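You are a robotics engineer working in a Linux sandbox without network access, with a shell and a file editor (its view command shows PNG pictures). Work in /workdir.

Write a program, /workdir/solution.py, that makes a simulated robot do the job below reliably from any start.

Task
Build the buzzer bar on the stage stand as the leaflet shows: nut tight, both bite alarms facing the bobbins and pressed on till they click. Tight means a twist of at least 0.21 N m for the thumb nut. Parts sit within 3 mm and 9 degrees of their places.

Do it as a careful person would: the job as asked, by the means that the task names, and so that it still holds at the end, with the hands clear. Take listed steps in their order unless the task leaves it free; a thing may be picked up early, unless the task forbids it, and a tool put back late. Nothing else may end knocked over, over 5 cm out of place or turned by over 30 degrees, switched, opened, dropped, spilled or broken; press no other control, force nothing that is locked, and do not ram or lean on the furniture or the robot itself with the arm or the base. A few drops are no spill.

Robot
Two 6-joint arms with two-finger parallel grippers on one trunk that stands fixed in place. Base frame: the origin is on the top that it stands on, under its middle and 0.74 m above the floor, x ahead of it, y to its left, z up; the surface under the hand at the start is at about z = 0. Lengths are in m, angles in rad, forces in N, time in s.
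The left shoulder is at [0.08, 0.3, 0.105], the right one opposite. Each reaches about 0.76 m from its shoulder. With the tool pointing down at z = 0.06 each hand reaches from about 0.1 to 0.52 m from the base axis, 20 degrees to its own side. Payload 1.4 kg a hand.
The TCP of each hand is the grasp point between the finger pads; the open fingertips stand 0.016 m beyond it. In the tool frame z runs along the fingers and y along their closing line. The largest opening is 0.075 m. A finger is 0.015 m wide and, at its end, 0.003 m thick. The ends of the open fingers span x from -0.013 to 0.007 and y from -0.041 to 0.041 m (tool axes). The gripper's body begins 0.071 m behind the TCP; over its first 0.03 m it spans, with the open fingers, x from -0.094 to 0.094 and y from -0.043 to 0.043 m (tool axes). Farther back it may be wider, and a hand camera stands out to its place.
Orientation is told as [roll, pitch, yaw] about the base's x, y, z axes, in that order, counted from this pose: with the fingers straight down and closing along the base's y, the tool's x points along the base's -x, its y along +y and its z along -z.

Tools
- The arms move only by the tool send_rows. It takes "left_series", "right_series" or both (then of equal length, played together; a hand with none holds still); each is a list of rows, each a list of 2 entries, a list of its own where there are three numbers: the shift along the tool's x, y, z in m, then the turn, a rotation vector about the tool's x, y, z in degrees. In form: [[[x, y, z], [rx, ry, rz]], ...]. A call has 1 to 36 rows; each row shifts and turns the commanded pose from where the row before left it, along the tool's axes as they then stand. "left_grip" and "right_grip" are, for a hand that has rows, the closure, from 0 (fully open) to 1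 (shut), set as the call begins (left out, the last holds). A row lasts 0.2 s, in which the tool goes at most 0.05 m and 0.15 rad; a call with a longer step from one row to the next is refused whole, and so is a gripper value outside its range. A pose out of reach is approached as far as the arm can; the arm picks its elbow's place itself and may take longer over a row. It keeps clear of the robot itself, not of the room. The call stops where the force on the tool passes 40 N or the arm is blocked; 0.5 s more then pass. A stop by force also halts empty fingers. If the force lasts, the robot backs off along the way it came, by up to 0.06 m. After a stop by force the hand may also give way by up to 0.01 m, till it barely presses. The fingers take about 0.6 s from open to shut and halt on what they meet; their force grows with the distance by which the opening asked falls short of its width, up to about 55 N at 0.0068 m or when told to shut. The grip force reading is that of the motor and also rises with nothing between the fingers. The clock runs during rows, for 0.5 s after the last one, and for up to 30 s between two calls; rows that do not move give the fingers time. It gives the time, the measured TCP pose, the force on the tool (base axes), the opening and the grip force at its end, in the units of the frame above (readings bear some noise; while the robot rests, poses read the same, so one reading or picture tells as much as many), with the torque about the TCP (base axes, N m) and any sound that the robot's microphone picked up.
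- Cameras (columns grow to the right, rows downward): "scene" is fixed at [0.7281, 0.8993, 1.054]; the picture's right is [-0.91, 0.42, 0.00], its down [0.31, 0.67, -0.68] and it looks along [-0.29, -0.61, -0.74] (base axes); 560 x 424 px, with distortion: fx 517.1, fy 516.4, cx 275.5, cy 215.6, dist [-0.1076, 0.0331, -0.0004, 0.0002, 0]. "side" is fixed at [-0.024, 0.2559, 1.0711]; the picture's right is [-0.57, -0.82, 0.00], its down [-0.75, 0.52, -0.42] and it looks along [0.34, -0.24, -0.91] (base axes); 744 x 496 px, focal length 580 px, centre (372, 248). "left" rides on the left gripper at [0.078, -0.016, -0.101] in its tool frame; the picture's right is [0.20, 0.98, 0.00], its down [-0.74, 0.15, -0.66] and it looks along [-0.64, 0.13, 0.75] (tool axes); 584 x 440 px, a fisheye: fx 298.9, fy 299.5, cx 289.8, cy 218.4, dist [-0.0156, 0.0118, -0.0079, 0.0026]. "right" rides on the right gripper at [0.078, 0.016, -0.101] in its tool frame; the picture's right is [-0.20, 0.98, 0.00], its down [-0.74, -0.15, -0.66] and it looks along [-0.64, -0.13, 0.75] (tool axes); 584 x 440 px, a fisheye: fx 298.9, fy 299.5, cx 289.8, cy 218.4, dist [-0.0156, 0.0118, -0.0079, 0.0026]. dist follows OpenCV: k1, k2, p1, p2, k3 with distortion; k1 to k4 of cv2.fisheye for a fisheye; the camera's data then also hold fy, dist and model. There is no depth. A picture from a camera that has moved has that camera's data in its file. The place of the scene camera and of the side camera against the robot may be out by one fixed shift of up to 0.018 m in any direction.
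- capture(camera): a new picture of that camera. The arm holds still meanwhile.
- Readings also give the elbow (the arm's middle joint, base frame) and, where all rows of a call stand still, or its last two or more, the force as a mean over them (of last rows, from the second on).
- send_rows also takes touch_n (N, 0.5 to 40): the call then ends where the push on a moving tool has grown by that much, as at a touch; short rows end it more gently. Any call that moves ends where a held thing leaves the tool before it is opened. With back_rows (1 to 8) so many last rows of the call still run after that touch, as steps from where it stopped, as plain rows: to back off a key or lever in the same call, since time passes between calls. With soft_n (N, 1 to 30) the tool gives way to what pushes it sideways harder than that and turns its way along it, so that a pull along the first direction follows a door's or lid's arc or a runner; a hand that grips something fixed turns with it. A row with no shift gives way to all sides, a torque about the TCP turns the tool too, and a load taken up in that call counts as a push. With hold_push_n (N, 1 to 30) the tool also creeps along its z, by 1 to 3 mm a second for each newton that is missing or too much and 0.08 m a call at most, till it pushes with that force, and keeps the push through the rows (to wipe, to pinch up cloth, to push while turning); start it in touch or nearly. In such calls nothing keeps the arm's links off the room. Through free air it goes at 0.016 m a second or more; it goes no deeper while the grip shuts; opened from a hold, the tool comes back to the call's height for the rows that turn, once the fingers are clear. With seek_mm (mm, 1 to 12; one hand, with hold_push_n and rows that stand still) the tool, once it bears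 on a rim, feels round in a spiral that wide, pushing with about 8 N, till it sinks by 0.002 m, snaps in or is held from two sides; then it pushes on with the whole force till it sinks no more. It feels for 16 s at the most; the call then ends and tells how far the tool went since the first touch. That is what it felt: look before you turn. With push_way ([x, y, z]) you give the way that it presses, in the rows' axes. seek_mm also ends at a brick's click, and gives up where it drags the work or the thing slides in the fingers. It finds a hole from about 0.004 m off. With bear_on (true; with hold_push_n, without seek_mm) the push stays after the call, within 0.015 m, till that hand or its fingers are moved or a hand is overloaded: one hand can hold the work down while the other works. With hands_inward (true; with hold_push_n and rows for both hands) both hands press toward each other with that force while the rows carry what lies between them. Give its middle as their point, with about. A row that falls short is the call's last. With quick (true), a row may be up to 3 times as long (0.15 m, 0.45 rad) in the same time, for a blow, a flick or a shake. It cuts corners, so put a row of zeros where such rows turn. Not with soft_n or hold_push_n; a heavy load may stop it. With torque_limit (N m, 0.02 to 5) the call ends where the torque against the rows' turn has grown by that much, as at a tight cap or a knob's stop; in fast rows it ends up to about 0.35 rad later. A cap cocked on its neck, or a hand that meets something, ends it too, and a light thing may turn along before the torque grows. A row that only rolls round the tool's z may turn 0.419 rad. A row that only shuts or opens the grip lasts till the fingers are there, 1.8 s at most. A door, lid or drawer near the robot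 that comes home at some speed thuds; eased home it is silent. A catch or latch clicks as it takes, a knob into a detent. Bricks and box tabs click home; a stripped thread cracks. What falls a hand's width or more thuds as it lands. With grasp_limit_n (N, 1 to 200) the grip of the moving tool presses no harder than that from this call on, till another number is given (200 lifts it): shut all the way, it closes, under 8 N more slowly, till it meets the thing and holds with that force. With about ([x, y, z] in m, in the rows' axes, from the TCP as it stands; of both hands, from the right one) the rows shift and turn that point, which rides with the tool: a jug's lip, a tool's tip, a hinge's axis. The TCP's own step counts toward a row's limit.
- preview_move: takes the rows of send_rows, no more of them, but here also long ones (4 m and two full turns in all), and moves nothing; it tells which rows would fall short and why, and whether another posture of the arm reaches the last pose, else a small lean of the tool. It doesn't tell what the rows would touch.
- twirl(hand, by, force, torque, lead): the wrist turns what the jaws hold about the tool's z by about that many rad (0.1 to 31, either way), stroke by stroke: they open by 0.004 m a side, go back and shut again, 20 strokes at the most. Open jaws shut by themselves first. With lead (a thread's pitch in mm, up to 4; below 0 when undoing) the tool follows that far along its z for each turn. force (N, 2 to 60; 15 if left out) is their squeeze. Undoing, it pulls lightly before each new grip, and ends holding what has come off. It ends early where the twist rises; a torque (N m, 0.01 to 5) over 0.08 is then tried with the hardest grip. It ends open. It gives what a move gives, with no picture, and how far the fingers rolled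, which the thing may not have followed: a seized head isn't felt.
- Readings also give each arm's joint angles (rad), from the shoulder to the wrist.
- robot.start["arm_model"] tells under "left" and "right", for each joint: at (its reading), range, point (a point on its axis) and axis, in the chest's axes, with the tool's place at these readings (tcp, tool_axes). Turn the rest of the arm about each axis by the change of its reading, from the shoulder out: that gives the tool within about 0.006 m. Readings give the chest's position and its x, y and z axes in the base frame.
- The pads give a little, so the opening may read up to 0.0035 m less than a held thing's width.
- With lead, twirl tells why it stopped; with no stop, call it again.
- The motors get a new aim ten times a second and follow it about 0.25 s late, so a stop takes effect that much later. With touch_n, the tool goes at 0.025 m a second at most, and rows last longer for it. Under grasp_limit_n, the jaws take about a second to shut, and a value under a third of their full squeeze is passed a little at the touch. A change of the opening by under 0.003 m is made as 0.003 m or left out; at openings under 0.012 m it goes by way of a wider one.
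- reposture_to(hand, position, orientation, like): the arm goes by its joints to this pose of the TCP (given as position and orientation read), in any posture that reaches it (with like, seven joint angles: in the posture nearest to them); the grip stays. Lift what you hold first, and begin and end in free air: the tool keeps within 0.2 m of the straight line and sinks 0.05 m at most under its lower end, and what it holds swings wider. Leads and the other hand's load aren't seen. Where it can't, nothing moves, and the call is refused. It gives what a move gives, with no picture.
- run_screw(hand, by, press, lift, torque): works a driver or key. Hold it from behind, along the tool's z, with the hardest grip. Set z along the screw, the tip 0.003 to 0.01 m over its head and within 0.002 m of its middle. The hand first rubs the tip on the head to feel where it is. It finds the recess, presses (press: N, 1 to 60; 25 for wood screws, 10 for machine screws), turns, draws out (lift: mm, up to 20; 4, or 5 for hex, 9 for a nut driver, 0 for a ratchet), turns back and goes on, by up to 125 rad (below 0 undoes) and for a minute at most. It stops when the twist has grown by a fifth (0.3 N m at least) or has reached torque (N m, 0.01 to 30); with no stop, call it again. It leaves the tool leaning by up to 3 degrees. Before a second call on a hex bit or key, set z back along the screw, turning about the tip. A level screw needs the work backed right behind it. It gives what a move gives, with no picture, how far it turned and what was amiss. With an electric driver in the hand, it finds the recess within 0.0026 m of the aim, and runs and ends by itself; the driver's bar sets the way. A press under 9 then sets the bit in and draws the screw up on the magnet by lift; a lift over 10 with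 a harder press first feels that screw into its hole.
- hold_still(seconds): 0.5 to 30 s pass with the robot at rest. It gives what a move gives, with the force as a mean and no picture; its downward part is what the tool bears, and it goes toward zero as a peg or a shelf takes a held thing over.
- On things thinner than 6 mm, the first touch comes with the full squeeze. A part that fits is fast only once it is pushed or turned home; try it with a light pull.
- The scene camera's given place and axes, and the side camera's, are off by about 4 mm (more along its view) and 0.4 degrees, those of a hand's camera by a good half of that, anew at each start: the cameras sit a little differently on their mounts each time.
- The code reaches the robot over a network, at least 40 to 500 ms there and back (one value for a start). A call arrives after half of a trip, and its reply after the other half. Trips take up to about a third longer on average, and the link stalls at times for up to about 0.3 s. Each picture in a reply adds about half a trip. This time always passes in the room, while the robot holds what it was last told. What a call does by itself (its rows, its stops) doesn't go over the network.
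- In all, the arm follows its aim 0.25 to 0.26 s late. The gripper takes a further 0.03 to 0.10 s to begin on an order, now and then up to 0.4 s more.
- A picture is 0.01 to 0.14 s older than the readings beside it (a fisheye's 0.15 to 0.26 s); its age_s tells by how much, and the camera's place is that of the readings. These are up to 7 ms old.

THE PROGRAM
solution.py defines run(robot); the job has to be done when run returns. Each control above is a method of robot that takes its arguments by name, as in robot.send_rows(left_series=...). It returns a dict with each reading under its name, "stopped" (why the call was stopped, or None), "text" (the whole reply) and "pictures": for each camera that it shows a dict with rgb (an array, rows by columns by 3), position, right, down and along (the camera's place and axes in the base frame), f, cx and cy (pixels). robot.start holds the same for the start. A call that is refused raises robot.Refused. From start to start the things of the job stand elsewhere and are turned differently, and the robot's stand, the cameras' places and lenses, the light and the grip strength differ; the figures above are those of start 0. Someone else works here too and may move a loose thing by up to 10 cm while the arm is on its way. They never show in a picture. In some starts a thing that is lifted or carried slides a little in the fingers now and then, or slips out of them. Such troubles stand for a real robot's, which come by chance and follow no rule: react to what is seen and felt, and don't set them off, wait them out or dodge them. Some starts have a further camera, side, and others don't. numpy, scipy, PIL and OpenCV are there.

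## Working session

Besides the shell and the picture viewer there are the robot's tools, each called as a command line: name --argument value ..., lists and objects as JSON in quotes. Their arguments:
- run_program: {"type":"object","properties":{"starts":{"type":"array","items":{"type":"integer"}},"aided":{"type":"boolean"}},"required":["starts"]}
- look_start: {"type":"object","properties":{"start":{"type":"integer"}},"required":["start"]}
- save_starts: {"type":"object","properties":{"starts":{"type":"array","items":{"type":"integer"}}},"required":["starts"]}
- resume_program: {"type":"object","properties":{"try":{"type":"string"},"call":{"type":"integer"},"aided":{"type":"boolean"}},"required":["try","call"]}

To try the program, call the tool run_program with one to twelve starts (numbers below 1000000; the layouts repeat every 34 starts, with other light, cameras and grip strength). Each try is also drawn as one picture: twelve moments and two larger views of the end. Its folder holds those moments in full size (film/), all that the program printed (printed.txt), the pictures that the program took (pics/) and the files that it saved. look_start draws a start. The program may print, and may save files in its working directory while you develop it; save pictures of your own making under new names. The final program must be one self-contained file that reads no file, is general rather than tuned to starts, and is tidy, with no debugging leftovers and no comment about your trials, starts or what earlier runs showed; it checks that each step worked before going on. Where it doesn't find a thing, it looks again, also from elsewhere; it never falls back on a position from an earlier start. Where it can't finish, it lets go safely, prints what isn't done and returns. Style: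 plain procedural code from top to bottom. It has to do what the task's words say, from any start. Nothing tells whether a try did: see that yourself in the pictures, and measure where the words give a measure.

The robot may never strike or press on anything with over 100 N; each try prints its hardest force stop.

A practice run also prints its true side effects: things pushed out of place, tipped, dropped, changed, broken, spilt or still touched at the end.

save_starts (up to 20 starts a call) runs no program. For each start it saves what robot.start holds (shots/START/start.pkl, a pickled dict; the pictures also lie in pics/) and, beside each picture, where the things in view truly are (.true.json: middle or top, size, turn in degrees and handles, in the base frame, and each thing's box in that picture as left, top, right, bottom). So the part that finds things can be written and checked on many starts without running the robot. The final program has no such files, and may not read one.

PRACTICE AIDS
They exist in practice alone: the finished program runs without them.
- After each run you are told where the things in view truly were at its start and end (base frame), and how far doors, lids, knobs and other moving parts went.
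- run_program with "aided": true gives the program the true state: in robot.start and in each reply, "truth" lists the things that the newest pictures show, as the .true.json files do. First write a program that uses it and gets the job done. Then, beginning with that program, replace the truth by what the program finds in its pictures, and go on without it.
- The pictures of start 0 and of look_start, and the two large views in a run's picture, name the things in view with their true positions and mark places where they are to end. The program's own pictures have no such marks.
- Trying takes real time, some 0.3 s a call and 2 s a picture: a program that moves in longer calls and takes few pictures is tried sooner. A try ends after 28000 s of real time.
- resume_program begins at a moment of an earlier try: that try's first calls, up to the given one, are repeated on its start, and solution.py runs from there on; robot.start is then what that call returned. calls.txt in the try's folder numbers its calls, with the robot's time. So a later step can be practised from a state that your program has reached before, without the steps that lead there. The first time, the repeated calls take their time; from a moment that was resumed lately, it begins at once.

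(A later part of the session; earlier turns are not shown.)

```bash
cd /workdir; cat src/l_work.py src/m_run.py
```

```text
# ---------------------------------------------------------------- picking up and putting down

SQUEEZE = 35


def face_right(world, thing):
    """Takes an alarm as turned about, if that is what its front has shown."""
    if thing["facing"] < -0.3:
        LOG("FLIP", thing["name"], thing["facing"])
        reframe(world, thing, rot_z(math.pi))
        thing["facing"] *= -1


def aim_error(arm, tool):
    step = to_step(inv(tool_of(arm)) @ tool)
    return np.linalg.norm(step[:3]) + 0.03 * np.linalg.norm(step[3:])


def attach(world, arm, thing, grip):
    """Notes that a thing is in a hand, where the closing fingers have centred it and, as far as they can, squared it."""
    tool = tool_of(arm)
    follows = adjoint(inv(tool)) @ (twist_of(world, thing) - arm_twist(world, arm, tool_of))
    off = to_step(inv(tool) @ thing["pose"] @ grip["pose"]) * [1, 0, 1, 0, 1, 0]
    spread = np.r_[np.array([0.8, 0.4, 0.6]) * MM, np.array([1.0, 1.5, 1.5]) * DEG] + grip["askew"] * np.array([0.005] * 3 + [0.6, 0.2, 0.6])
    put(world, thing, from_step(off) @ inv(grip["pose"]), spread, shift(0, 0, 0.008), follows, arm["hand"])
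    arm.update(load=thing, grip=grip, held=arm["opening"], studied=False)


def mislay(world, thing, near):
    """Notes that a thing has come to lie somewhere near a pose."""
    spot = shift(*near[:2, 3])
    put(world, thing, spot @ rot_z(yaw_of(near)), np.r_[[0.005] * 2, 0.0002, 0.005, 0.005, 0.2], spot)
    thing.update(sure=False, sights=0, fallen=True, give=0.0)
    LOG("LOST", thing["name"])


def holding(world, arm):
    if arm["load"] and arm["opening"] < 0.6 * arm["held"]:
        mislay(world, arm["load"], pose_of(world, arm["load"]))
        arm["load"] = None
    return arm["load"] is not None


def look_at_load(world, arm):
    """Looks how a thing sits in the hand, where it may have slid. Tells whether it is still there."""
    if holding(world, arm):
        look(world, arm)
    return arm["load"] is not None


def pick_up(world, thing, hold):
    """Takes a thing from the table, checking its place on the way. Tells whether it is lifted in the hand."""
    arm, grip = hold["arm"], hold["grip"]
    reframe(world, thing, inv(thing["pose"]) @ hold["pose"])
    planned = thing["pose"] @ grip["pose"]
    LOG("PICK", thing["name"], arm["hand"], hold["cost"], hold["opening"], grip["askew"], to_step(grip["pose"]), planned[:3, 3])
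    if not go(world, arm, joints_to(arm, backed(planned, STAND_OFF))[0], min(hold["opening"], OPEN)):
        return False
    for distance in (0.016, 0.006):
        look(world, arm)
        tool = thing["pose"] @ grip["pose"]
        change = to_step(inv(planned) @ tool)
        if not just_seen(world, thing):
            thing.update(sights=min(thing["sights"], 1))
        if not just_seen(world, thing) or np.linalg.norm(change[:3]) > 0.008 or np.linalg.norm(change[3:]) > 0.2:
            LOG("pick: not there", change)
            return False
        if not glide(world, arm, backed(tool, distance), 1.0, 0.008, SETTLE_SLOW):
            return False
    for trim in (0.8, 0.6, 0.6):
        if trim == 0.8 or aim_error(arm, tool) > 0.0012:
            glide(world, arm, tool, trim)
    LOG("at grip", to_step(inv(tool) @ tool_of(arm)) * 1000, world["reply"][arm["hand"] + "_ft_force"])
    if aim_error(arm, tool) < 0.004:
        send(world, arm, [], 0.0, grasp_limit_n=SQUEEZE)
        LOG("closed", arm["opening"] * 1000, grip["width"] * 1000, world["reply"][arm["hand"] + "_finger_force"])
        if -0.0045 - 0.02 * grip["askew"] < arm["opening"] - grip["width"] < 0.004 + 0.02 * grip["askew"] and arm["opening"] > 0.001:
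            attach(world, arm, thing, grip)
            look(world, arm)
            glide(world, arm, lifted(tool, LIFT))
            return holding(world, arm)
    let_go(world, arm, hold["opening"])
    loosen(world, thing, *play_of(thing, 3))
    return False


def let_go(world, arm, opening):
    """Opens a hand and draws it back."""
    tool = tool_of(arm)
    send(world, arm, [], min(opening, OPEN))
    arm["load"] = None
    return glide(world, arm, backed(tool, STAND_OFF), pace=0.008, rest=SETTLE_SLOW)


def anywhere(world, arm):
    """A way to leave the thing in a hand on the table, as near as can be; if the fingers are in the way, from just above it."""
    thing = arm["load"]
    now, grip, usual = pose_of(world, thing), dict(pose=inv(thing["pose"])), rests_for(world, thing)
    for rests, height, most in ((usual, 0.0, 0.6), (usual, 0.003, 1.0), (thing["rests"], 0.003, 1.0), (usual, 0.008, 2.0),
                                (thing["rests"], 0.02, np.inf)):
        places = [lifted(free_places(world, thing, rest), height) for rest in rests]
        places = np.vstack([poses[strains(arm, thing, [grip], poses, LIFT).min((1, 2)) < most] for poses in places])
        turn = np.array([np.linalg.norm(to_step(inv(now) @ place)[3:]) for place in places])
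        for k in np.argsort(np.linalg.norm(places[:, :2, 3] - now[:2, 3], axis=1) + 0.1 * turn)[:40]:
            hold = holds(world, thing, places[k], LIFT)[0]
            if hold["cost"] < most:
                return hold
    return None


def put_down(world, arm, places=()):
    """Sets the thing in a hand on the table, at one of some poses if it can. Tells whether the hand is empty."""
    thing = arm["load"]
    for attempt, place in enumerate([*places, None, None, None, None]):
        hold = None if place is None else holds(world, thing, place, LIFT)[0]
        hold = hold if hold and hold["cost"] < np.inf else anywhere(world, arm)
        LOG("PUT", thing["name"], hold and hold["pose"][:3, 3])
        arrived = hold is not None and go(world, arm, joints_to(arm, lifted(hold["pose"], LIFT) @ inv(thing["pose"]))[0])
        if not (look_at_load(world, arm) if attempt < 3 else holding(world, arm)):
            return True
        tool = hold["pose"] @ inv(thing["pose"]) if arrived else None
        if arrived and aim_error(arm, lifted(tool, LIFT)) < 0.025 and glide(world, arm, lifted(tool, 0.006), 1.0):
            glide(world, arm, lifted(tool, -0.0015), 0.8, 0.003)
            if holding(world, arm):
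                release(world, arm, hold)
            return True
        if not holding(world, arm):
            return True
    return False


def release(world, arm, hold):
    """Lets go of a thing that is on the table, and looks how it has come to rest."""
    thing = arm["load"]
    pose = pose_of(world, thing)
    rest, twin = rest_of(thing, hold["pose"])
    flat = pose @ inv(hold["pose"]) @ twin @ inv(thing["rests"][rest])
    LOG("down", to_step(inv(hold["pose"]) @ pose) * 1000, world["reply"][arm["hand"] + "_ft_force"])
    lay(world, thing, rest, [*flat[:2, 3], yaw_of(flat)], twist_of(world, thing), pose[:3, 3] + UP, 0.002)
    let_go(world, arm, hold["opening"])
    look(world, arm)
    thing.update(sights=thing["sights"] if just_seen(world, thing) else 0, give=0.0)


def rake(world, thing):
    """Pushes a thing that no grip can reach out into the open. Tells whether the fingers got to it."""
    stroke, was = plan_rake(world, thing), thing["pose"]
    if stroke is None:
        return False
    arm, first, last = stroke
    LOG("RAKE", thing["name"], arm["hand"], first[:3, 3], last[:3, 3], first[:3, 2])
    make_way(world, arm, [first, last])
    if not go(world, arm, joints_to(arm, backed(first, STAND_OFF))[0], 0.0):
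        return False
    look(world, arm)
    first, last = shift(*(thing["pose"] - was)[:2, 3]) @ np.array([first, last])
    for tool, trim in ((backed(first, 0.016), 1.0), (backed(first, 0.004), 1.0), (first, 0.8), (last, 0.0)):
        if not glide(world, arm, tool, trim):
            break
    mislay(world, thing, shift(*tool_of(arm)[:2, 3] - first[:2, 3]) @ thing["pose"])
    glide(world, arm, backed(tool_of(arm), STAND_OFF), pace=0.008)
    return True


# ---------------------------------------------------------------- fitting a part on its post

def seat_of(world, step):
    return step["on"]["pose"] @ shift(*step["at"])


def off_seat(world, step, thing):
    """The shift and turn from a part's seat to the part."""
    return to_step(inv(seat_of(world, step)) @ pose_of(world, thing))


def tool_over(world, step, thing, height, wiggle=np.zeros(6)):
    return seat_of(world, step) @ shift(0, 0, height) @ from_step(wiggle) @ inv(thing["pose"])


def line_up(world, arm, step, watched):
    """Brings the hole of the part in a hand just over the end of its post, with the other hand's camera if that watches.
    Gives up if the part is not seen to sit in the fingers about as thought."""
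    thing, top, since = arm["load"], step["top"], world["looks"]
    for height in (0.005, 0.002):
        if watched:
            loosen(world, thing, *play_of(thing, 0.7))
            arm["studied"] = False
        if not look_at_load(world, arm):
            return False
        if watched:
            look(world, partner(world, arm))
        tool = tool_over(world, step, thing, top + height)
        if thing["last"] <= since or thing["facing"] < -0.3 or aim_error(arm, tool) > 0.03:
            LOG("ASKEW", thing["last"] > since, thing["facing"], aim_error(arm, tool))
            return False
        if not glide(world, arm, tool, 1.0, rest=SETTLE_SLOW):
            return False
        LOG("lined", off_seat(world, step, thing) * 1000)
    for _ in range(5):
        if np.hypot(*off_seat(world, step, thing)[:2]) < 0.0007:
            break
        glide(world, arm, tool_over(world, step, thing, top + 0.002), 0.6)
        LOG("lined", off_seat(world, step, thing) * 1000)
    return holding(world, arm)


def lower(world, arm, step, heights, most):
    """Lowers a part through heights over its seat till it lags by the most allowed. Tells how high it got."""
    thing = arm["load"]
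    for height in heights:
        moved_on = glide(world, arm, tool_over(world, step, thing, height), pace=0.0025, rest=0)
        if not holding(world, arm):
            return np.inf
        off = off_seat(world, step, thing)
        LOG("lower", height * 1000, off * 1000, world["reply"][arm["hand"] + "_ft_force"])
        if not moved_on or off[2] - height > most:
            break
    return off[2]


def slide_on(world, arm, step, reach):
    """Slides the part in a hand down its post, and wiggles it so far where it sticks. Tells whether it gets to its stop."""
    thing, height = arm["load"], step["top"] + 0.002
    for _ in range(4):
        height = lower(world, arm, step, np.r_[np.arange(height - 0.005, step["stop"], -0.004), step["stop"] - 0.002], 0.003)
        if height < step["stop"] + 0.003 or height == np.inf:
            break
        for a in np.arange(1, 9) * math.pi / 4:
            wiggle = np.r_[math.cos(a) * reach, math.sin(a) * reach, 0, 0, 0, math.sin(2 * a) * 0.05]
            glide(world, arm, tool_over(world, step, thing, height - 0.003, wiggle), rest=0)
            LOG("wiggle", off_seat(world, step, thing) * 1000, world["reply"][arm["hand"] + "_ft_force"])
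            if not holding(world, arm):
                return False
            if off_seat(world, step, thing)[2] < height - 0.002:
                break
        else:
            return False
        height = off_seat(world, step, thing)[2]
    return height < step["stop"] + 0.003


def sits(world, arm, step, watched):
    """Looks whether the part in a hand has gone down its post, and has not just tipped or slid in the fingers."""
    thing = arm["load"]
    loosen(world, thing, *play_of(thing, 0.7))
    arm["studied"] = False
    for onlooker in [arm, partner(world, arm)][:1 + watched]:
        look(world, onlooker)
        off = off_seat(world, step, thing)
        LOG("SITS", thing["name"], just_seen(world, thing), off[:3] * 1000, off[3:] / DEG)
        if just_seen(world, thing) and np.hypot(*off[:2]) < 0.003 and off[2] < step["stop"] + 0.004 and np.hypot(*off[3:5]) < 0.2:
            return True
    return False


def note_seated(world, step, lean, height=0.0):
    """Notes that a part is on its seat, or so high above it, where it may lean by some degrees."""
    pose = seat_of(world, step) @ shift(0, 0, height)
    spread = np.r_[np.array([0.3, 0.3, 0.5 + 0.2 * lean]) * MM, np.array([lean, lean, 2.0]) * DEG]
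    put(world, step["part"], pose, spread, pose, twist_of(world, step["on"]))
    step["part"].update(seat=step, last=0, fallen=False)


def confirm(world, step, since=0):
    """Looks till a part has been seen on its seat since a given look. Tells whether it has."""
    thing = step["part"]
    for attempt in range(4):
        if attempt:
            middle = carry(thing["pose"], [thing["shape"]["centre"]])
            arm = go_look(world, list(world["arms"].values()), middle, lambda sharp: sharp ** 2, (0.18, 0.26))
            if arm:
                look(world, arm)
        off = off_seat(world, step, thing)
        LOG("SEATED", thing["name"], thing["last"] > since, off[:3] * 1000, off[3:] / DEG)
        if thing["last"] > since and np.hypot(*off[:2]) < 0.004 + 0.001 * attempt and -0.004 < off[2] < step["stop"] + 0.004:
            return True
    return False


def fit_on(world, arm, step):
    """Puts the part in a hand on its post and lets go. Tells whether it got there; if not, the hand may still hold it."""
    thing = arm["load"]
    for reach in (0.002, 0.003, 0.004):
        face_right(world, thing)
        hold = holds(world, thing, seat_of(world, step), step["top"] + HOVER)[0]
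        LOG("FIT", thing["name"], hold["cost"])
        if hold["cost"] == np.inf:
            return False
        reframe(world, thing, inv(hold["pose"]) @ seat_of(world, step))
        for part in world["things"]:
            if part["seat"]:
                loosen(world, part, *play_of(part, 0.5))
        above, home = tool_over(world, step, thing, step["top"] + HOVER), tool_over(world, step, thing, 0)
        if not go(world, arm, joints_to(arm, above)[0]) or not holding(world, arm):
            return False
        watched = watch(world, arm, [above, home, backed(home, STAND_OFF)])
        if line_up(world, arm, step, watched):
            MARK(world, "lined")
            above, world["clicked"] = lifted(tool_of(arm), HOVER), False
            down = slide_on(world, arm, step, reach) and (world["clicked"] or sits(world, arm, step, watched))
            if down and ("alarm" not in thing["name"] or press_home(world, arm, step)):
                note_seated(world, step, 0.7 if step["stop"] > 0.002 else 3.5, step["stop"] * (thing["name"] == "nut"))
                let_go(world, arm, hold["opening"])
                look(world, partner(world, arm) if watched else arm)
                return True
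        if holding(world, arm):
            glide(world, arm, above, rest=SETTLE_SLOW)
        if not holding(world, arm):
            return False
        loosen(world, thing, *play_of(thing, 1))
        arm["studied"] = False
        look(world, arm)
    return False


def press_home(world, arm, step):
    """Presses the alarm in a hand down its post, harder and harder till it clicks. Tells whether it did."""
    thing = arm["load"]
    send(world, arm, [], 0.0, grasp_limit_n=200)
    for depth in np.arange(0.002, 0.046, 0.003):
        if world["clicked"] or not holding(world, arm) or world["reply"][arm["hand"] + "_ft_force"][2] > 34:
            break
        if not glide(world, arm, tool_over(world, step, thing, -depth), rest=2):
            break
        LOG("press", depth, off_seat(world, step, thing) * 1000, world["reply"][arm["hand"] + "_ft_force"])
    if holding(world, arm):
        glide(world, arm, tool_over(world, step, thing, off_seat(world, step, thing)[2] - 0.001))
    return world["clicked"] and holding(world, arm)


# ---------------------------------------------------------------- tightening the nut

NUT_OPENING = 0.046
FIRM = 0.38


def nut_stroke(world, step):
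    """The arm, and its tool poses told from the nut's seat, for the longest clockwise stroke with little lean."""
    offers, yaws = [], np.arange(44, -44, -1) * 0.14
    for arm in world["arms"].values():
        scene = scene_for(world, arm, [step["part"]], other_arm=False)
        for grip in (grip for grip in GRIPS["nut"] if grip["seats"]):
            tools = seat_of(world, step) @ shift(0, 0, 0.003) @ rot_z(yaws) @ grip["pose"]
            q, margin = joints_to(arm, tools)
            free = np.flatnonzero((margin > 0.1) & (room(arm, q, scene, NUT_OPENING) > 0.001))
            for run in np.split(free, np.flatnonzero(np.diff(free) > 1) + 1):
                run = run[np.cumsum(joints_to(arm, lifted(tools[run], 0.025))[1] > 0.05) > 0][:23]
                offers.append((len(run) - 40 * grip["effort"], arm, inv(seat_of(world, step)) @ tools[run]))
    return max(offers, key=lambda offer: offer[0])[1:]


def sweep(world, arm, tools, **more):
    return send(world, arm, tool_at(arm["hand"], joints_to(arm, tools)[0]), **more)


def wring(world, arm, step, start):
    """Turns the nut on by small steps till it resists firmly. Tells the greatest twist that was read."""
    most = 0.0
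    for angle in np.arange(1, 11) * 0.03:
        sweep(world, arm, (seat_of(world, step) @ rot_z(-angle) @ start)[None], rest=3)
        lever = tool_of(arm)[:3, 3] - seat_of(world, step)[:3, 3]
        twist = world["reply"][arm["hand"] + "_ft_torque"][2] + np.cross(lever, world["reply"][arm["hand"] + "_ft_force"])[2]
        most = max(most, twist)
        LOG("wring", angle, yaw_of(tool_of(arm) @ inv(seat_of(world, step) @ start)), twist, arm["opening"], world["reply"][arm["hand"] + "_finger_force"])
        if most > FIRM + 0.12:
            break
    return most


def tighten(world, step):
    """Turns the nut down stroke by stroke. Tells whether it ends on the bar with a firm twist."""
    nut, (arm, tools) = step["part"], nut_stroke(world, step)
    LOG("STROKE", arm["hand"], len(tools), tilt_of(tools[0] @ DOWN) / DEG)
    make_way(world, arm, seat_of(world, step) @ tools[::5])
    if not go(world, arm, joints_to(arm, lifted(seat_of(world, step) @ tools[0], 0.025))[0], NUT_OPENING):
        return False
    look(world, arm)
    glide(world, arm, seat_of(world, step) @ tools[0])
    snug = tight = False
    for stroke in range(40):
        send(world, arm, [], 0.0, grasp_limit_n=200)
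        if snug:
            MARK(world, "snug")
            snug = tight = wring(world, arm, step, tools[0]) > FIRM
        else:
            snug = not sweep(world, arm, seat_of(world, step) @ tools[1:], torque_limit=0.25)
        here = np.argmin([aim_error(arm, tool) for tool in seat_of(world, step) @ tools])
        LOG("turned", stroke, here, world["reply"][arm["hand"] + "_ft_force"], world["reply"][arm["hand"] + "_ft_torque"])
        back = tool_at(arm["hand"], joints_to(arm, seat_of(world, step) @ tools[here::-1])[0])
        send(world, arm, [arm["aim"]] * 3 + list(back), NUT_OPENING, SETTLE_SLOW)
        loosen(world, nut, np.array([0, 0, 0.0007, 0, 0, 0]), nut["pose"])
        nut["pose"] = nut["pose"] @ shift(0, 0, -0.00125 * 0.14 * here / (2 * math.pi))
        if snug or stroke % 5 == 4:
            note_seated(world, named(world, "bar")[0]["seat"], 0.7 if tight else 3.5)
            look(world, arm)
            LOG("NUT", off_seat(world, step, nut) * 1000)
        if tight:
            break
    glide(world, arm, lifted(seat_of(world, step) @ tools[0], 0.025))
    return tight and off_seat(world, step, nut)[2] < 0.002


# ---------------------------------------------------------------- the job

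def next_move(world, thing, goal, rise, aside=False):
    """Plans a move. Where a thing is hemmed in, later plans may cut into the hulls round it, which are a little too wide."""
    face_right(world, thing)
    plan = plan_for(world, thing, goal, rise, aside)
    if plan is None:
        thing["give"] = min(thing["give"] + 0.002, 0.006)
    return plan


def carry_out(world, thing, plan, step):
    """Does one planned move, and remembers where it fails. Tells whether it seated the part.
    A fallen part that will not be taken may lie otherwise than thought, and is then looked for afresh."""
    take, leave, seating = plan
    arm, tools = take["arm"], [hold["pose"] @ hold["grip"]["pose"] for hold in (take, leave)]
    make_way(world, arm, tools)
    taken = pick_up(world, thing, take)
    if taken and seating and fit_on(world, arm, step):
        return True
    stuck = not taken or aim_error(arm, lifted(tools[0], LIFT)) < 0.015
    if not taken or (seating and thing["sure"]):
        thing["failures"].append((arm["hand"], tools[0 if stuck else 1]))
    if holding(world, arm):
        put_down(world, arm, [leave["pose"]] * (not seating) + [take["pose"]] * bool(stuck))
    elif not taken and thing["fallen"] and len(thing["failures"]) % 3 == 0:
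        mislay(world, thing, thing["pose"])
    return False


def move_aside(world, thing, steps):
    step = next(step for step in steps if step["part"] is thing)
    for _ in range(3):
        if thing["holder"] or not survey(world, [thing], 20):
            return False
        plan = next_move(world, thing, step["nominal"], step["top"] + HOVER, aside=True)
        if plan is None:
            return False
        carry_out(world, thing, plan, step)
        if np.linalg.norm(thing["pose"][:2, 3] - plan[1]["pose"][:2, 3]) < 0.02:
            return True
    return False


def unblock(world, thing, step, steps):
    """Moves aside the loose part that bars the most grips for taking a thing or for seating it.
    Where none does, and planning has failed before, it rakes the thing out or moves its nearest neighbour."""
    at_seat = costs_of(holds(world, thing, step["nominal"], step["top"] + HOVER, True)).min() == np.inf
    pose, rise = (step["nominal"], step["top"] + HOVER) if at_seat else (thing["pose"], LIFT)

    def apart(other):
        return np.linalg.norm(other["pose"][:2, 3] - pose[:2, 3])

    def grips_without(other):
        emptier = dict(world, things=[t for t in world["things"] if t is not other])
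        return np.isfinite(costs_of(holds(emptier, thing, pose, rise, at_seat))).sum()

    near = sorted((other for other in loose_parts(world) if other is not thing and other["sure"] and apart(other) < 0.22), key=apart)
    gains = np.array([grips_without(other) for other in near]) - grips_without(None)
    if any(move_aside(world, near[k], steps) for k in np.argsort(-gains, kind="stable")[:2] if gains[k] > 0):
        return
    if thing["give"] > 0.003 and (at_seat or not rake(world, thing)) and near:
        move_aside(world, near[0], steps)


def assign_parts(world):
    """The leaflet's steps with the parts that they take, of a pair each to the nearer side."""
    stand, leaflet = named(world, "stand")[0], named(world, "leaflet")[0]
    if (inv(stand["pose"]) @ leaflet["pose"])[1, 3] < 0:
        reframe(world, stand, rot_z(math.pi))
    steps = []
    for name, on, at, top, stop in STEPS:
        free = [thing for thing in named(world, name) if not any(thing is step["part"] for step in steps)]
        part = min(free, key=lambda thing: 0 if thing["pose"] is None else (inv(stand["pose"]) @ thing["pose"])[0, 3])
        at = np.array(at) * MM
        steps.append(dict(part=part, on=stand if on is None else steps[on]["part"], at=at, top=top * MM,
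                          stop=stop * MM, nominal=(stand["pose"] if on is None else steps[on]["nominal"]) @ shift(*at)))
    return steps


def clear_site(world, steps):
    """Moves aside the parts that the growing set would hem in, or that would be in the way of its building."""
    for number, step in enumerate(steps[1:], 1):
        thing = step["part"]
        built = [(earlier["part"]["shape"], earlier["nominal"], 0.0) for earlier in steps[:number]]
        if thing["sure"] and np.linalg.norm(thing["pose"][:2, 3] - steps[0]["nominal"][:2, 3]) < 0.25:
            now, later = (costs_of(holds(world, thing, thing["pose"], LIFT, more=more)).min() for more in ((), built))
            in_way = gaps(thing["shape"], np.array([lifted(thing["pose"], up) for up in (0, 0.03, 0.06, 0.09)]), hulls(built)).min() < 0.012
            LOG("site", thing["name"], now, later, in_way)
            for attempt in range(3 if in_way or later > min(now + 0.7, 3) else 0):
                if attempt and thing["sure"] and not thing["holder"]:
                    unblock(world, thing, step, steps)
                if move_aside(world, thing, steps):
                    break


def fell_on_post(world, step):
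    """Whether a part that slipped out right over its post is seen to have slid down it."""
    thing = step["part"]
    if thing["sure"] or "alarm" in thing["name"] or np.hypot(*off_seat(world, step, thing)[:2]) > 0.006:
        return False
    note_seated(world, step, 3.5, step["stop"] * (thing["name"] == "nut"))
    return True


def do_step(world, step, steps):
    """Finds a step's part and fits it, with as many moves as it takes. Tells whether it is seen to be in its place."""
    thing = step["part"]
    for _ in range(14):
        if not all([put_down(world, arm) for arm in world["arms"].values() if holding(world, arm)]):
            return False
        survey(world, [part for part in loose_parts(world) if not part["sure"]], 4)
        if overdue(world) or not survey(world, [thing], 26):
            return False
        plan = next_move(world, thing, seat_of(world, step), step["top"] + HOVER)
        if plan is None:
            LOG("no plan", thing["name"])
            thing["sights"] = 0
            unblock(world, thing, step, steps)
        elif carry_out(world, thing, plan, step) or fell_on_post(world, step):
            for earlier in steps if "alarm" in thing["name"] else ():
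                if earlier["part"]["seat"] and earlier is not step and (earlier["at"][:2] == step["at"][:2]).all():
                    note_seated(world, earlier, 0.7)
            if confirm(world, step):
                return thing["name"] != "nut" or tighten(world, step) or tighten(world, step)
            thing.update(seat=None, sure=False, sights=0, fallen=True)
    return False


def get_ready(world):
    for arm in world["arms"].values():
        rise(world, arm)
    for _ in range(2):
        forget(world)
        for arm in world["arms"].values():
            look(world, arm)
    survey(world, world["things"], 12)
    ready = survey(world, [thing for thing in world["things"] if thing["name"] != "peg block"], 36)
    for thing in named(world, "leaflet") + named(world, "stand"):
        thing["sights"] += 4
    return ready


def build(world):
    """Does the leaflet's steps in their order, and checks the whole set at the end. Tells what is left undone."""
    if not get_ready(world):
        return ["the whole set; not found: " + ", ".join(t["name"] for t in world["things"] if not t["sure"])]
    steps = assign_parts(world)
    clear_site(world, steps)
    for number, step in enumerate(steps):
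        if not do_step(world, step, steps):
            return [later["part"]["name"] for later in steps[number:]]
    undone, since = [], world["looks"]
    for step in steps:
        thing = step["part"]
        if not confirm(world, step, since):
            if "bobbin" in thing["name"]:
                thing.update(seat=None, sure=False, sights=0, fallen=True)
            if thing["seat"] or not do_step(world, step, steps):
                undone.append(thing["name"] + " (not seen in its place)")
    return undone


def stand_down(world):
    """Puts down whatever is still held and takes both hands clear."""
    for arm in world["arms"].values():
        if holding(world, arm):
            put_down(world, arm)
    for arm in world["arms"].values():
        go(world, arm, parked(arm))


def run(robot):
    world = new_world(robot)
    try:
        undone = build(world)
    except (robot.Refused, ValueError, IndexError) as trouble:
        undone = [f"the rest of the set, since a move was refused or could not be planned: {trouble}"]
    stand_down(world)
    print("Not done: " + "; ".join(undone) if undone else "The buzzer bar is built.")
```

```bash
cd /workdir; grep -nE "^ *[0-9.]+ +(PICK|PUT|FIT|LOST|SEATED|SITS|FLIP|ASKEW|no plan|RAKE|press|pick: not)" runs/031_start168/log.txt | cut -c1-200 | tail -70; head -c 600 runs/031_start168/log.txt
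```

```text
look 1 left
found leaflet [ 0.578 -0.074 -2.452] [0. 0. 1.] 2.419 {sha=0.97 agr=0.94 col=0.00 see=0.86 bar=1.00 len=645 step=4.6}
found stand [0.369 0.211 0.803] [0. 0. 1.] 2.593 {sha=0.84 agr=0.83 col=0.00 see=1.00 bar=1.00 len=817 step=1.0}
found bar [0.426 0.33  2.59 ] [0. 0. 1.] 2.665 {sha=0.82 agr=0.72 col=0.00 see=1.00 bar=1.00 len=443 step=0.7}
found ears [ 0.473  0.487 -0.398] [0. 0. 1.] 2.716 {sha=0.95 agr=0.75 col=0.00 see=1.00 bar=1.00 len=370 step=0.6}
found ears [ 0.24   0.055 -2.109] [0. 0. 1.] 2.393 {sha=0.95 agr=0.76 col=0.00 see=0.78 bar=1.00 len=388 step=1.4}
found red alarm 
```

View /workdir/runs/031_start168/film.png

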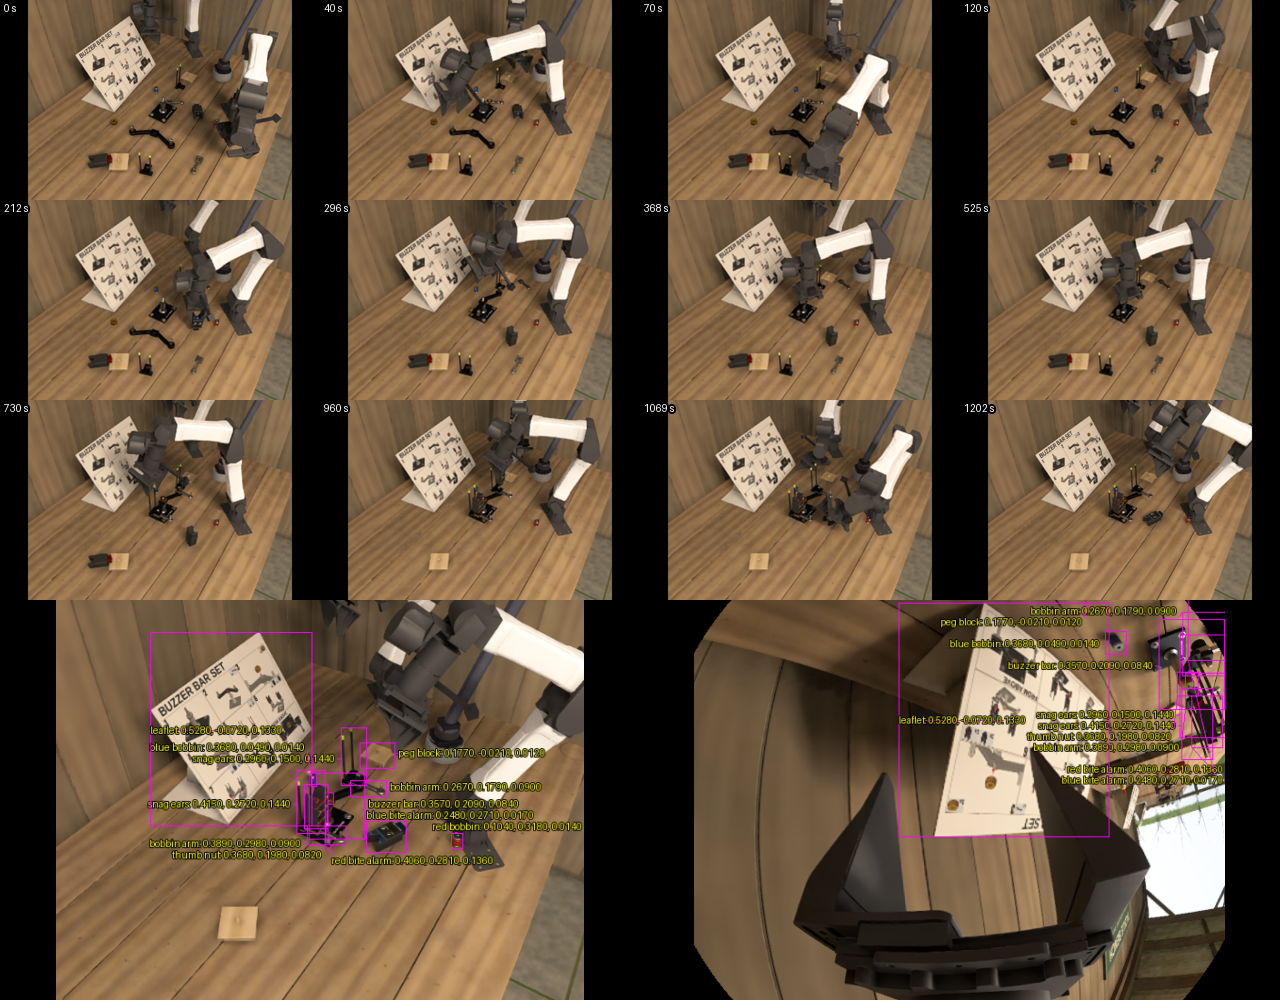

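```bash
cd /workdir; grep -nE "^(PICK|PUT|FIT|LOST|SEATED|SITS|FLIP|ASKEW|no plan|RAKE|press|pick: not)" runs/031_start168/log.txt | cut -c1-200 | tail -50; ls runs/031_start168 | head -30; ls runs/031_start168/film
```

```text
399:FIT nut 0.302
403:LOST nut
404:SEATED nut False [0. 0. 8.] [0. 0. 0.]
414:SEATED nut False [0. 0. 8.] [0. 0. 0.]
424:SEATED nut False [0. 0. 8.] [0. 0. 0.]
434:SEATED nut False [0. 0. 8.] [0. 0. 0.]
474:PICK nut left 0.216 0.043 0.000 [-0.003  0.     0.019  0.     2.705  0.   ] [0.4   0.18  0.023]
498:FIT nut 0.465
553:SITS nut True [0.064 0.234 7.17 ] [1.159 0.357 0.02 ]
563:SEATED nut True [0.029 0.117 7.585] [-0.102  0.099  0.   ]
638:PICK arm left 0.057 0.048 0.000 [ 0.     0.001  0.018  2.177  2.177 -0.095] [0.27  0.476 0.018]
660:PUT arm [0.352 0.418 0.   ]
673:PICK arm left 0.125 0.040 0.000 [-0.    -0.002  0.018 -2.13   2.13   0.186] [0.349 0.419 0.018]
713:FIT arm 0.347
777:SITS arm True [-0.439 -0.221  0.267] [0.563 0.495 0.08 ]
787:SEATED arm True [-0.034  0.018  0.872] [2.42  0.424 1.709]
790:PICK arm left 0.085 0.048 0.000 [-0.    -0.002  0.018 -2.13   2.13   0.186] [0.112 0.025 0.018]
812:FIT arm 0.320
873:SITS arm True [-0.634 -0.182 -0.21 ] [-0.839 -0.214 -0.248]
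882:SEATED arm True [-0.073  0.034  0.762] [ 4.544 -0.047 -0.514]
885:PICK ears left 0.058 0.063 0.000 [-0.     0.023  0.068 -1.948  1.948  0.486] [0.477 0.493 0.068]
902:FIT ears 0.097
977:SITS ears True [-0.211  0.456  0.024] [-0.124  0.038  0.074]
991:SEATED ears True [-0.076  0.092  0.188] [-2.356  0.286  0.234]
994:PICK ears left 0.049 0.063 0.000 [-0.     0.023  0.068 -2.021  2.021  0.375] [0.239 0.034 0.068]
1025:FIT ears 0.097
1099:SITS ears True [ 0.717 -0.121 -0.101] [-0.282 -0.06   0.578]
1110:SEATED ears True [ 0.072 -0.104  0.5  ] [-5.237  0.004 -0.189]
1113:PICK red alarm left 0.250 0.063 0.000 [ 0.     0.014  0.018  0.735  0.735 -1.443] [0.615 0.424 0.035]
1126:PUT red alarm [ 0.237 -0.053  0.013]
1138:PICK red alarm right 0.051 0.063 0.000 [ 0.     0.002  0.042  1.794 -1.794  0.689] [ 0.244 -0.094  0.019]
1175:PUT red alarm [ 0.201 -0.122  0.   ]
1188:PICK red alarm left 0.037 0.063 0.000 [-0.    -0.002  0.042 -1.794  1.794  0.689] [ 0.2   -0.119  0.042]
1202:FIT red alarm 0.186
1266:SITS red alarm True [ 0.269 -1.656  3.124] [1.654 0.239 0.284]
1267:press 0.002 [ 0.639 -0.35   1.688  3.137  4.04   2.257] [-4.7, 1.8, 2.8]
1268:press 0.005 [ 0.74  -0.405  0.349  7.328  4.21   4.183] [-1.5, 2.3, 11.5]
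1269:press 0.008 [ 0.79  -0.109 -0.503 10.156  8.445  5.399] [-4.5, 4.1, 14.5]
1271:press 0.011 [ 0.774  1.561 -1.724 17.601  3.989  3.48 ] [-3.6, 4.8, 15.8]
1281:SEATED red alarm True [-0.038  0.051 -0.056] [-0.028 -0.24   0.197]
1284:PICK blue alarm left 0.292 0.063 0.000 [-0.    -0.001  0.055 -1.948  1.948  0.486] [0.281 0.398 0.055]
1317:FIT blue alarm 0.363
1383:SITS blue alarm True [-0.701  0.683  1.995] [0.505 0.162 0.096]
1384:press 0.002 [-1.26   0.607  0.516  4.899  0.153 -2.813] [-3.4, -0.3, 5.5]
1385:press 0.005 [-0.114  0.693 -0.393  6.834  1.327 -6.211] [-2.4, 2.4, 14.5]
1387:press 0.008 [-0.796 -0.036 -2.992 11.086 -0.189 -1.967] [-5.3, 1.8, 14.8]
1396:SEATED blue alarm True [-0.007  0.034 -0.289] [ 0.328 -0.3   -0.039]
1398:no plan red bobbin
1399:RAKE red bobbin left [0.14  0.36  0.019] [0.166 0.287 0.019] [-0.433 -0.271 -0.86 ]
1405:LOST red bobbin
calls.txt
film
film.png
log.txt
marks
pics
printed.txt
solution.py
views
00_0s.png
01_40s.png
02_70s.png
03_120s.png
04_212s.png
05_296s.png
06_368s.png
07_525s.png
08_730s.png
09_960s.png
10_1069s.png
11_1202s.png
```

```bash
cd /workdir; sed -n 1380,1470p runs/031_start168/log.txt | cut -c1-260; grep -n "" runs/031_start168/calls.txt | tail -90 | cut -c1-200 | head -60
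```

```text
   seen peg block True 0.287 30.237 0.109 3.280 {sha=0.76 agr=0.91 col=0.00 see=0.30 bar=1.00 len=49 step=1.9}
   seen arm True 0.952 116.920 0.203 1.040 {sha=0.79 agr=0.42 col=0.00 see=0.86 bar=0.75 len=377 step=2.1}
   seen peg block True 0.912 72.673 0.092 4.597 {sha=0.75 agr=0.66 col=0.00 see=0.87 bar=1.00 len=223 step=0.6}
SITS blue alarm True [-0.701  0.683  1.995] [0.505 0.162 0.096]
press 0.002 [-1.26   0.607  0.516  4.899  0.153 -2.813] [-3.4, -0.3, 5.5]
press 0.005 [-0.114  0.693 -0.393  6.834  1.327 -6.211] [-2.4, 2.4, 14.5]
HEARD 453 snap
press 0.008 [-0.796 -0.036 -2.992 11.086 -0.189 -1.967] [-5.3, 1.8, 14.8]
look 133 right
   seen bar True 0.336 58.302 0.302 0.908 {sha=0.97 agr=0.84 col=0.00 see=0.16 bar=0.36 len=38 step=0.7}
   shifted ears {sha=0.52 agr=0.42 col=0.00 see=0.76 bar=0.95 len=468 step=4.3}
   seen ears True 0.804 188.270 0.087 4.344 {sha=0.90 agr=0.79 col=0.00 see=0.81 bar=0.95 len=515 step=1.6}
   seen blue alarm True 0.976 134.226 0.122 1.282 {sha=0.82 agr=0.76 col=0.60 see=0.93 bar=0.86 len=456 step=1.4}
   seen arm True 1.000 84.633 0.133 0.914 {sha=0.69 agr=0.56 col=0.00 see=1.00 bar=0.48 len=193 step=0.8}
   seen peg block True 1.000 117.351 0.178 5.839 {sha=0.84 agr=0.62 col=0.00 see=1.00 bar=1.00 len=379 step=1.1}
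   seen red bobbin True 1.000 22.872 0.201 0.560 {sha=0.87 agr=0.75 col=0.59 see=1.00 bar=1.00 len=139 step=1.3}
SEATED blue alarm True [-0.007  0.034 -0.289] [ 0.328 -0.3   -0.039]
MARK step red bobbin 457 978.700 look 133
no plan red bobbin
RAKE red bobbin left [0.14  0.36  0.019] [0.166 0.287 0.019] [-0.433 -0.271 -0.86 ]
go right 0.414
go left 0.572
HEARD 459 pop
look 134 left
   vague red bobbin False 1.000 49.914 -0.790 1.277 {sha=0.07 agr=-0.54 col=0.00 see=1.00 bar=1.00 len=369 step=1.0}
LOST red bobbin
go left 0.157
HEARD 467 thud
look 135 left
   seen bar True 0.701 193.988 0.265 1.217 {sha=0.94 agr=0.84 col=0.00 see=0.90 bar=0.50 len=456 step=2.7}
   seen stand True 1.000 130.228 0.171 0.626 {sha=0.87 agr=0.78 col=0.00 see=1.00 bar=0.77 len=900 step=0.8}
   seen red alarm True 0.524 84.645 0.218 0.904 {sha=0.92 agr=0.84 col=0.88 see=0.48 bar=1.00 len=226 step=2.4}
   seen nut True 1.000 39.373 0.084 0.499 {sha=0.90 agr=0.91 col=0.00 see=1.00 bar=0.93 len=134 step=1.0}
   seen blue bobbin True 0.284 18.949 0.301 0.505 {sha=0.97 agr=0.85 col=0.97 see=0.36 bar=0.76 len=44 step=0.9}
   seen ears True 0.451 87.105 0.124 0.770 {sha=0.94 agr=0.66 col=0.00 see=0.39 bar=0.53 len=187 step=0.6}
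   seen arm True 1.000 83.908 0.139 0.904 {sha=0.72 agr=0.40 col=0.00 see=1.00 bar=0.80 len=345 step=1.0}
   seen leaflet True 0.192 129.734 0.116 0.620 {sha=0.97 agr=0.97 col=0.00 see=0.33 bar=0.70 len=278 step=1.1}
   seen peg block True 1.000 67.129 0.169 3.777 {sha=0.82 agr=0.85 col=0.00 see=1.00 bar=1.00 len=192 step=2.8}
   unclear red bobbin False 7.351 -0.826 {sha=0.09 agr=-0.95 col=0.00 see=1.00 bar=1.00 len=283 step=2.8}
   vague red bobbin False 1.000 36.762 -0.791 7.351 {sha=0.13 agr=-0.95 col=0.00 see=1.00 bar=1.00 len=275 step=3.9}
go right 0.869
look 136 right
   seen stand True 0.627 93.647 0.082 0.886 {sha=0.83 agr=0.39 col=0.00 see=0.56 bar=0.61 len=260 step=1.4}
   seen bar True 0.614 63.867 0.165 0.582 {sha=0.91 agr=0.23 col=0.00 see=0.75 bar=0.33 len=128 step=1.4}
   seen nut True 0.674 18.461 -0.193 0.531 {sha=0.70 agr=0.20 col=0.00 see=1.00 bar=0.26 len=23 step=0.4}
   seen arm True 0.990 56.289 0.232 0.628 {sha=0.81 agr=0.41 col=0.00 see=0.99 bar=0.84 len=198 step=0.5}
   seen blue bobbin True 1.000 27.156 0.168 0.613 {sha=0.84 agr=0.77 col=0.92 see=1.00 bar=1.00 len=157 step=1.0}
   seen peg block True 1.000 41.354 0.159 2.129 {sha=0.81 agr=0.70 col=0.00 see=1.00 bar=0.62 len=48 step=1.4}
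   seen arm True 0.750 57.473 0.090 1.138 {sha=0.71 agr=0.17 col=0.00 see=0.77 bar=0.84 len=230 step=2.0}
   seen peg block True 0.400 83.534 -0.039 6.380 {sha=0.73 agr=-0.10 col=0.00 see=0.48 bar=1.00 len=165 step=0.7}
   unclear red bobbin False 6.295 -0.717 {sha=0.17 agr=-0.76 col=0.00 see=1.00 bar=1.00 len=233 step=2.7}
   vague red bobbin False 1.000 36.472 -0.715 6.295 {sha=0.17 agr=-0.76 col=0.00 see=1.00 bar=1.00 len=232 step=2.7}
go left 0.261
look 137 left
   seen stand True 0.586 100.425 0.132 0.850 {sha=0.83 agr=0.73 col=0.00 see=0.78 bar=0.79 len=544 step=1.8}
   seen leaflet True 0.173 70.780 0.127 0.617 {sha=0.98 agr=0.94 col=0.00 see=0.18 bar=0.72 len=113 step=1.2}
   seen peg block True 1.000 56.229 0.154 3.325 {sha=0.80 agr=0.79 col=0.00 see=1.00 bar=1.00 len=155 step=2.4}
   seen peg block True 0.950 55.445 -0.238 3.107 {sha=0.57 agr=-0.38 col=0.00 see=0.77 bar=1.00 len=129 step=2.8}
   unclear red bobbin False 7.200 -0.826 {sha=0.10 agr=-1.00 col=0.00 see=0.98 bar=1.00 len=249 step=2.8}
   vague red bobbin False 1.000 38.717 -0.830 7.200 {sha=0.09 agr=-1.00 col=0.00 see=0.97 bar=1.00 len=250 step=2.8}
go right 0.494
look 138 right
   seen stand True 1.000 125.810 0.056 1.122 {sha=0.79 agr=0.44 col=0.00 see=1.00 bar=0.60 len=536 step=1.6}
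   seen bar True 0.714 112.186 0.202 0.637 {sha=0.89 agr=0.58 col=0.00 see=0.76 bar=0.35 len=170 step=1.5}
   seen nut True 1.000 32.197 -0.041 0.528 {sha=0.78 agr=0.69 col=0.00 see=1.00 bar=0.41 len=38 step=2.5}
   seen blue bobbin True 0.395 29.428 0.114 0.555 {sha=0.78 agr=0.78 col=0.92 see=0.42 bar=1.00 len=80 step=0.6}
   seen ears True 0.685 217.620 0.084 1.531 {sha=0.89 agr=0.72 col=0.00 see=0.43 bar=0.63 len=261 step=5.1}
   seen leaflet True 0.231 245.911 0.079 0.593 {sha=0.93 agr=0.94 col=0.00 see=0.31 bar=0.86 len=307 step=1.2}
   vague blue alarm True 0.861 160.630 -0.621 1.170 {sha=0.23 agr=-0.33 col=0.00 see=0.71 bar=1.00 len=382 step=1.5}
   seen arm True 0.990 110.694 -0.060 1.230 {sha=0.66 agr=-0.50 col=0.00 see=0.92 bar=0.83 len=375 step=2.1}
   seen peg block True 0.988 105.732 0.099 5.875 {sha=0.75 agr=0.86 col=0.00 see=0.98 bar=1.00 len=353 step=2.3}
go right 0.177
look 139 right
   seen stand True 0.844 100.297 0.096 0.967 {sha=0.82 agr=0.55 col=0.00 see=0.97 bar=0.54 len=421 step=1.2}
   seen bar True 0.581 117.708 0.119 0.563 {sha=0.80 agr=0.64 col=0.00 see=0.36 bar=0.37 len=84 step=1.1}
   seen red alarm True 0.898 71.428 0.204 0.595 {sha=0.90 agr=0.79 col=0.76 see=0.86 bar=1.00 len=259 step=0.6}
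   seen arm True 0.817 51.218 0.154 0.598 {sha=0.71 agr=0.60 col=0.00 see=0.90 bar=0.72 len=164 step=1.1}
   seen ears True 0.656 90.367 0.105 0.473 {sha=0.94 agr=0.52 col=0.00 see=0.59 bar=0.70 len=206 step=1.1}
   seen ears True 0.243 141.951 0.026 0.772 {sha=0.84 agr=0.66 col=0.00 see=0.26 bar=0.66 len=134 step=1.7}
   vague blue alarm True 0.277 54.037 -0.556 0.906 {sha=0.35 agr=-0.71 col=0.00 see=0.29 bar=1.00 len=135 step=1.1}
   seen peg block True 1.000 47.628 -0.199 2.342 {sha=0.57 agr=-0.11 col=0.00 see=1.00 bar=0.35 len=47 step=1.6}
   seen arm True 0.827 99.981 -0.050 0.835 {sha=0.67 agr=-0.48 col=0.00 see=0.93 bar=0.83 len=297 step=0.7}
   vague peg block True 0.362 61.748 -0.370 5.566 {sha=0.48 agr=-0.63 col=0.00 see=0.22 bar=1.00 len=82 step=0.4}
   unclear red bobbin False 7.468 -0.728 {sha=0.19 agr=-0.97 col=0.00 see=1.00 bar=1.00 len=293 step=3.5}
   vague red bobbin False 1.000 44.396 -0.731 7.468 {sha=0.19 agr=-0.97 col=0.00 see=1.00 bar=1.00 len=291 step=3.4}
go left 0.368
look 140 left
   seen bar True 0.178 51.057 0.253 1.342 {sha=0.92 agr=0.91 col=0.00 see=0.10 bar=0.48 len=51 step=0.6}
   seen red alarm True 0.175 77.928 0.241 1.255 {sha=0.94 agr=0.69 col=0.93 see=0.27 bar=1.00 len=121 step=1.5}
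   seen arm True 0.885 72.096 0.098 0.908 {sha=0.66 agr=0.52 col=0.00 see=0.92 bar=0.78 len=310 step=1.1}
   seen peg block True 1.000 66.302 0.139 3.359 {sha=0.79 agr=0.82 col=0.00 see=1.00 bar=1.00 len=168 step=3.0}
441:441 960.5 s capture
442:442 962.5 s send_rows
443:443 962.6 s capture
444:444 963.5 s capture
445:445 965.3 s send_rows
446:446 966.6 s send_rows
447:447 967.6 s send_rows
448:448 968.8 s send_rows
449:449 968.9 s capture
450:450 970.6 s send_rows
451:451 971.8 s send_rows
452:452 973.0 s send_rows
453:453 974.2 s send_rows
454:454 975.3 s send_rows
455:455 976.3 s send_rows
456:456 978.7 s send_rows
457:457 978.8 s capture
458:458 992.0 s send_rows
459:459 998.5 s send_rows
460:460 998.6 s capture
461:461 1001.4 s send_rows
462:462 1003.0 s send_rows
463:463 1004.5 s send_rows
464:464 1008.7 s send_rows
465:465 1011.0 s send_rows
466:466 1015.0 s send_rows
467:467 1016.0 s send_rows
468:468 1016.1 s capture
469:469 1023.0 s send_rows
470:470 1023.1 s capture
471:471 1028.9 s send_rows
472:472 1029.0 s capture
473:473 1034.6 s send_rows
474:474 1034.7 s capture
475:475 1039.8 s send_rows
476:476 1039.9 s capture
477:477 1046.9 s send_rows
478:478 1047.0 s capture
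479:479 1054.6 s send_rows
480:480 1054.7 s capture
481:481 1059.4 s send_rows
482:482 1059.5 s capture
483:483 1063.7 s send_rows
484:484 1063.8 s capture
485:485 1068.6 s send_rows
486:486 1068.7 s capture
487:487 1073.6 s send_rows
488:488 1073.7 s capture
489:489 1077.8 s send_rows
490:490 1077.9 s capture
491:491 1086.2 s send_rows
492:492 1086.3 s capture
493:493 1091.2 s send_rows
494:494 1091.3 s capture
495:495 1095.3 s send_rows
496:496 1095.4 s capture
497:497 1105.2 s send_rows
498:498 1106.2 s send_rows
499:499 1106.3 s capture
500:500 1113.9 s send_rows
```

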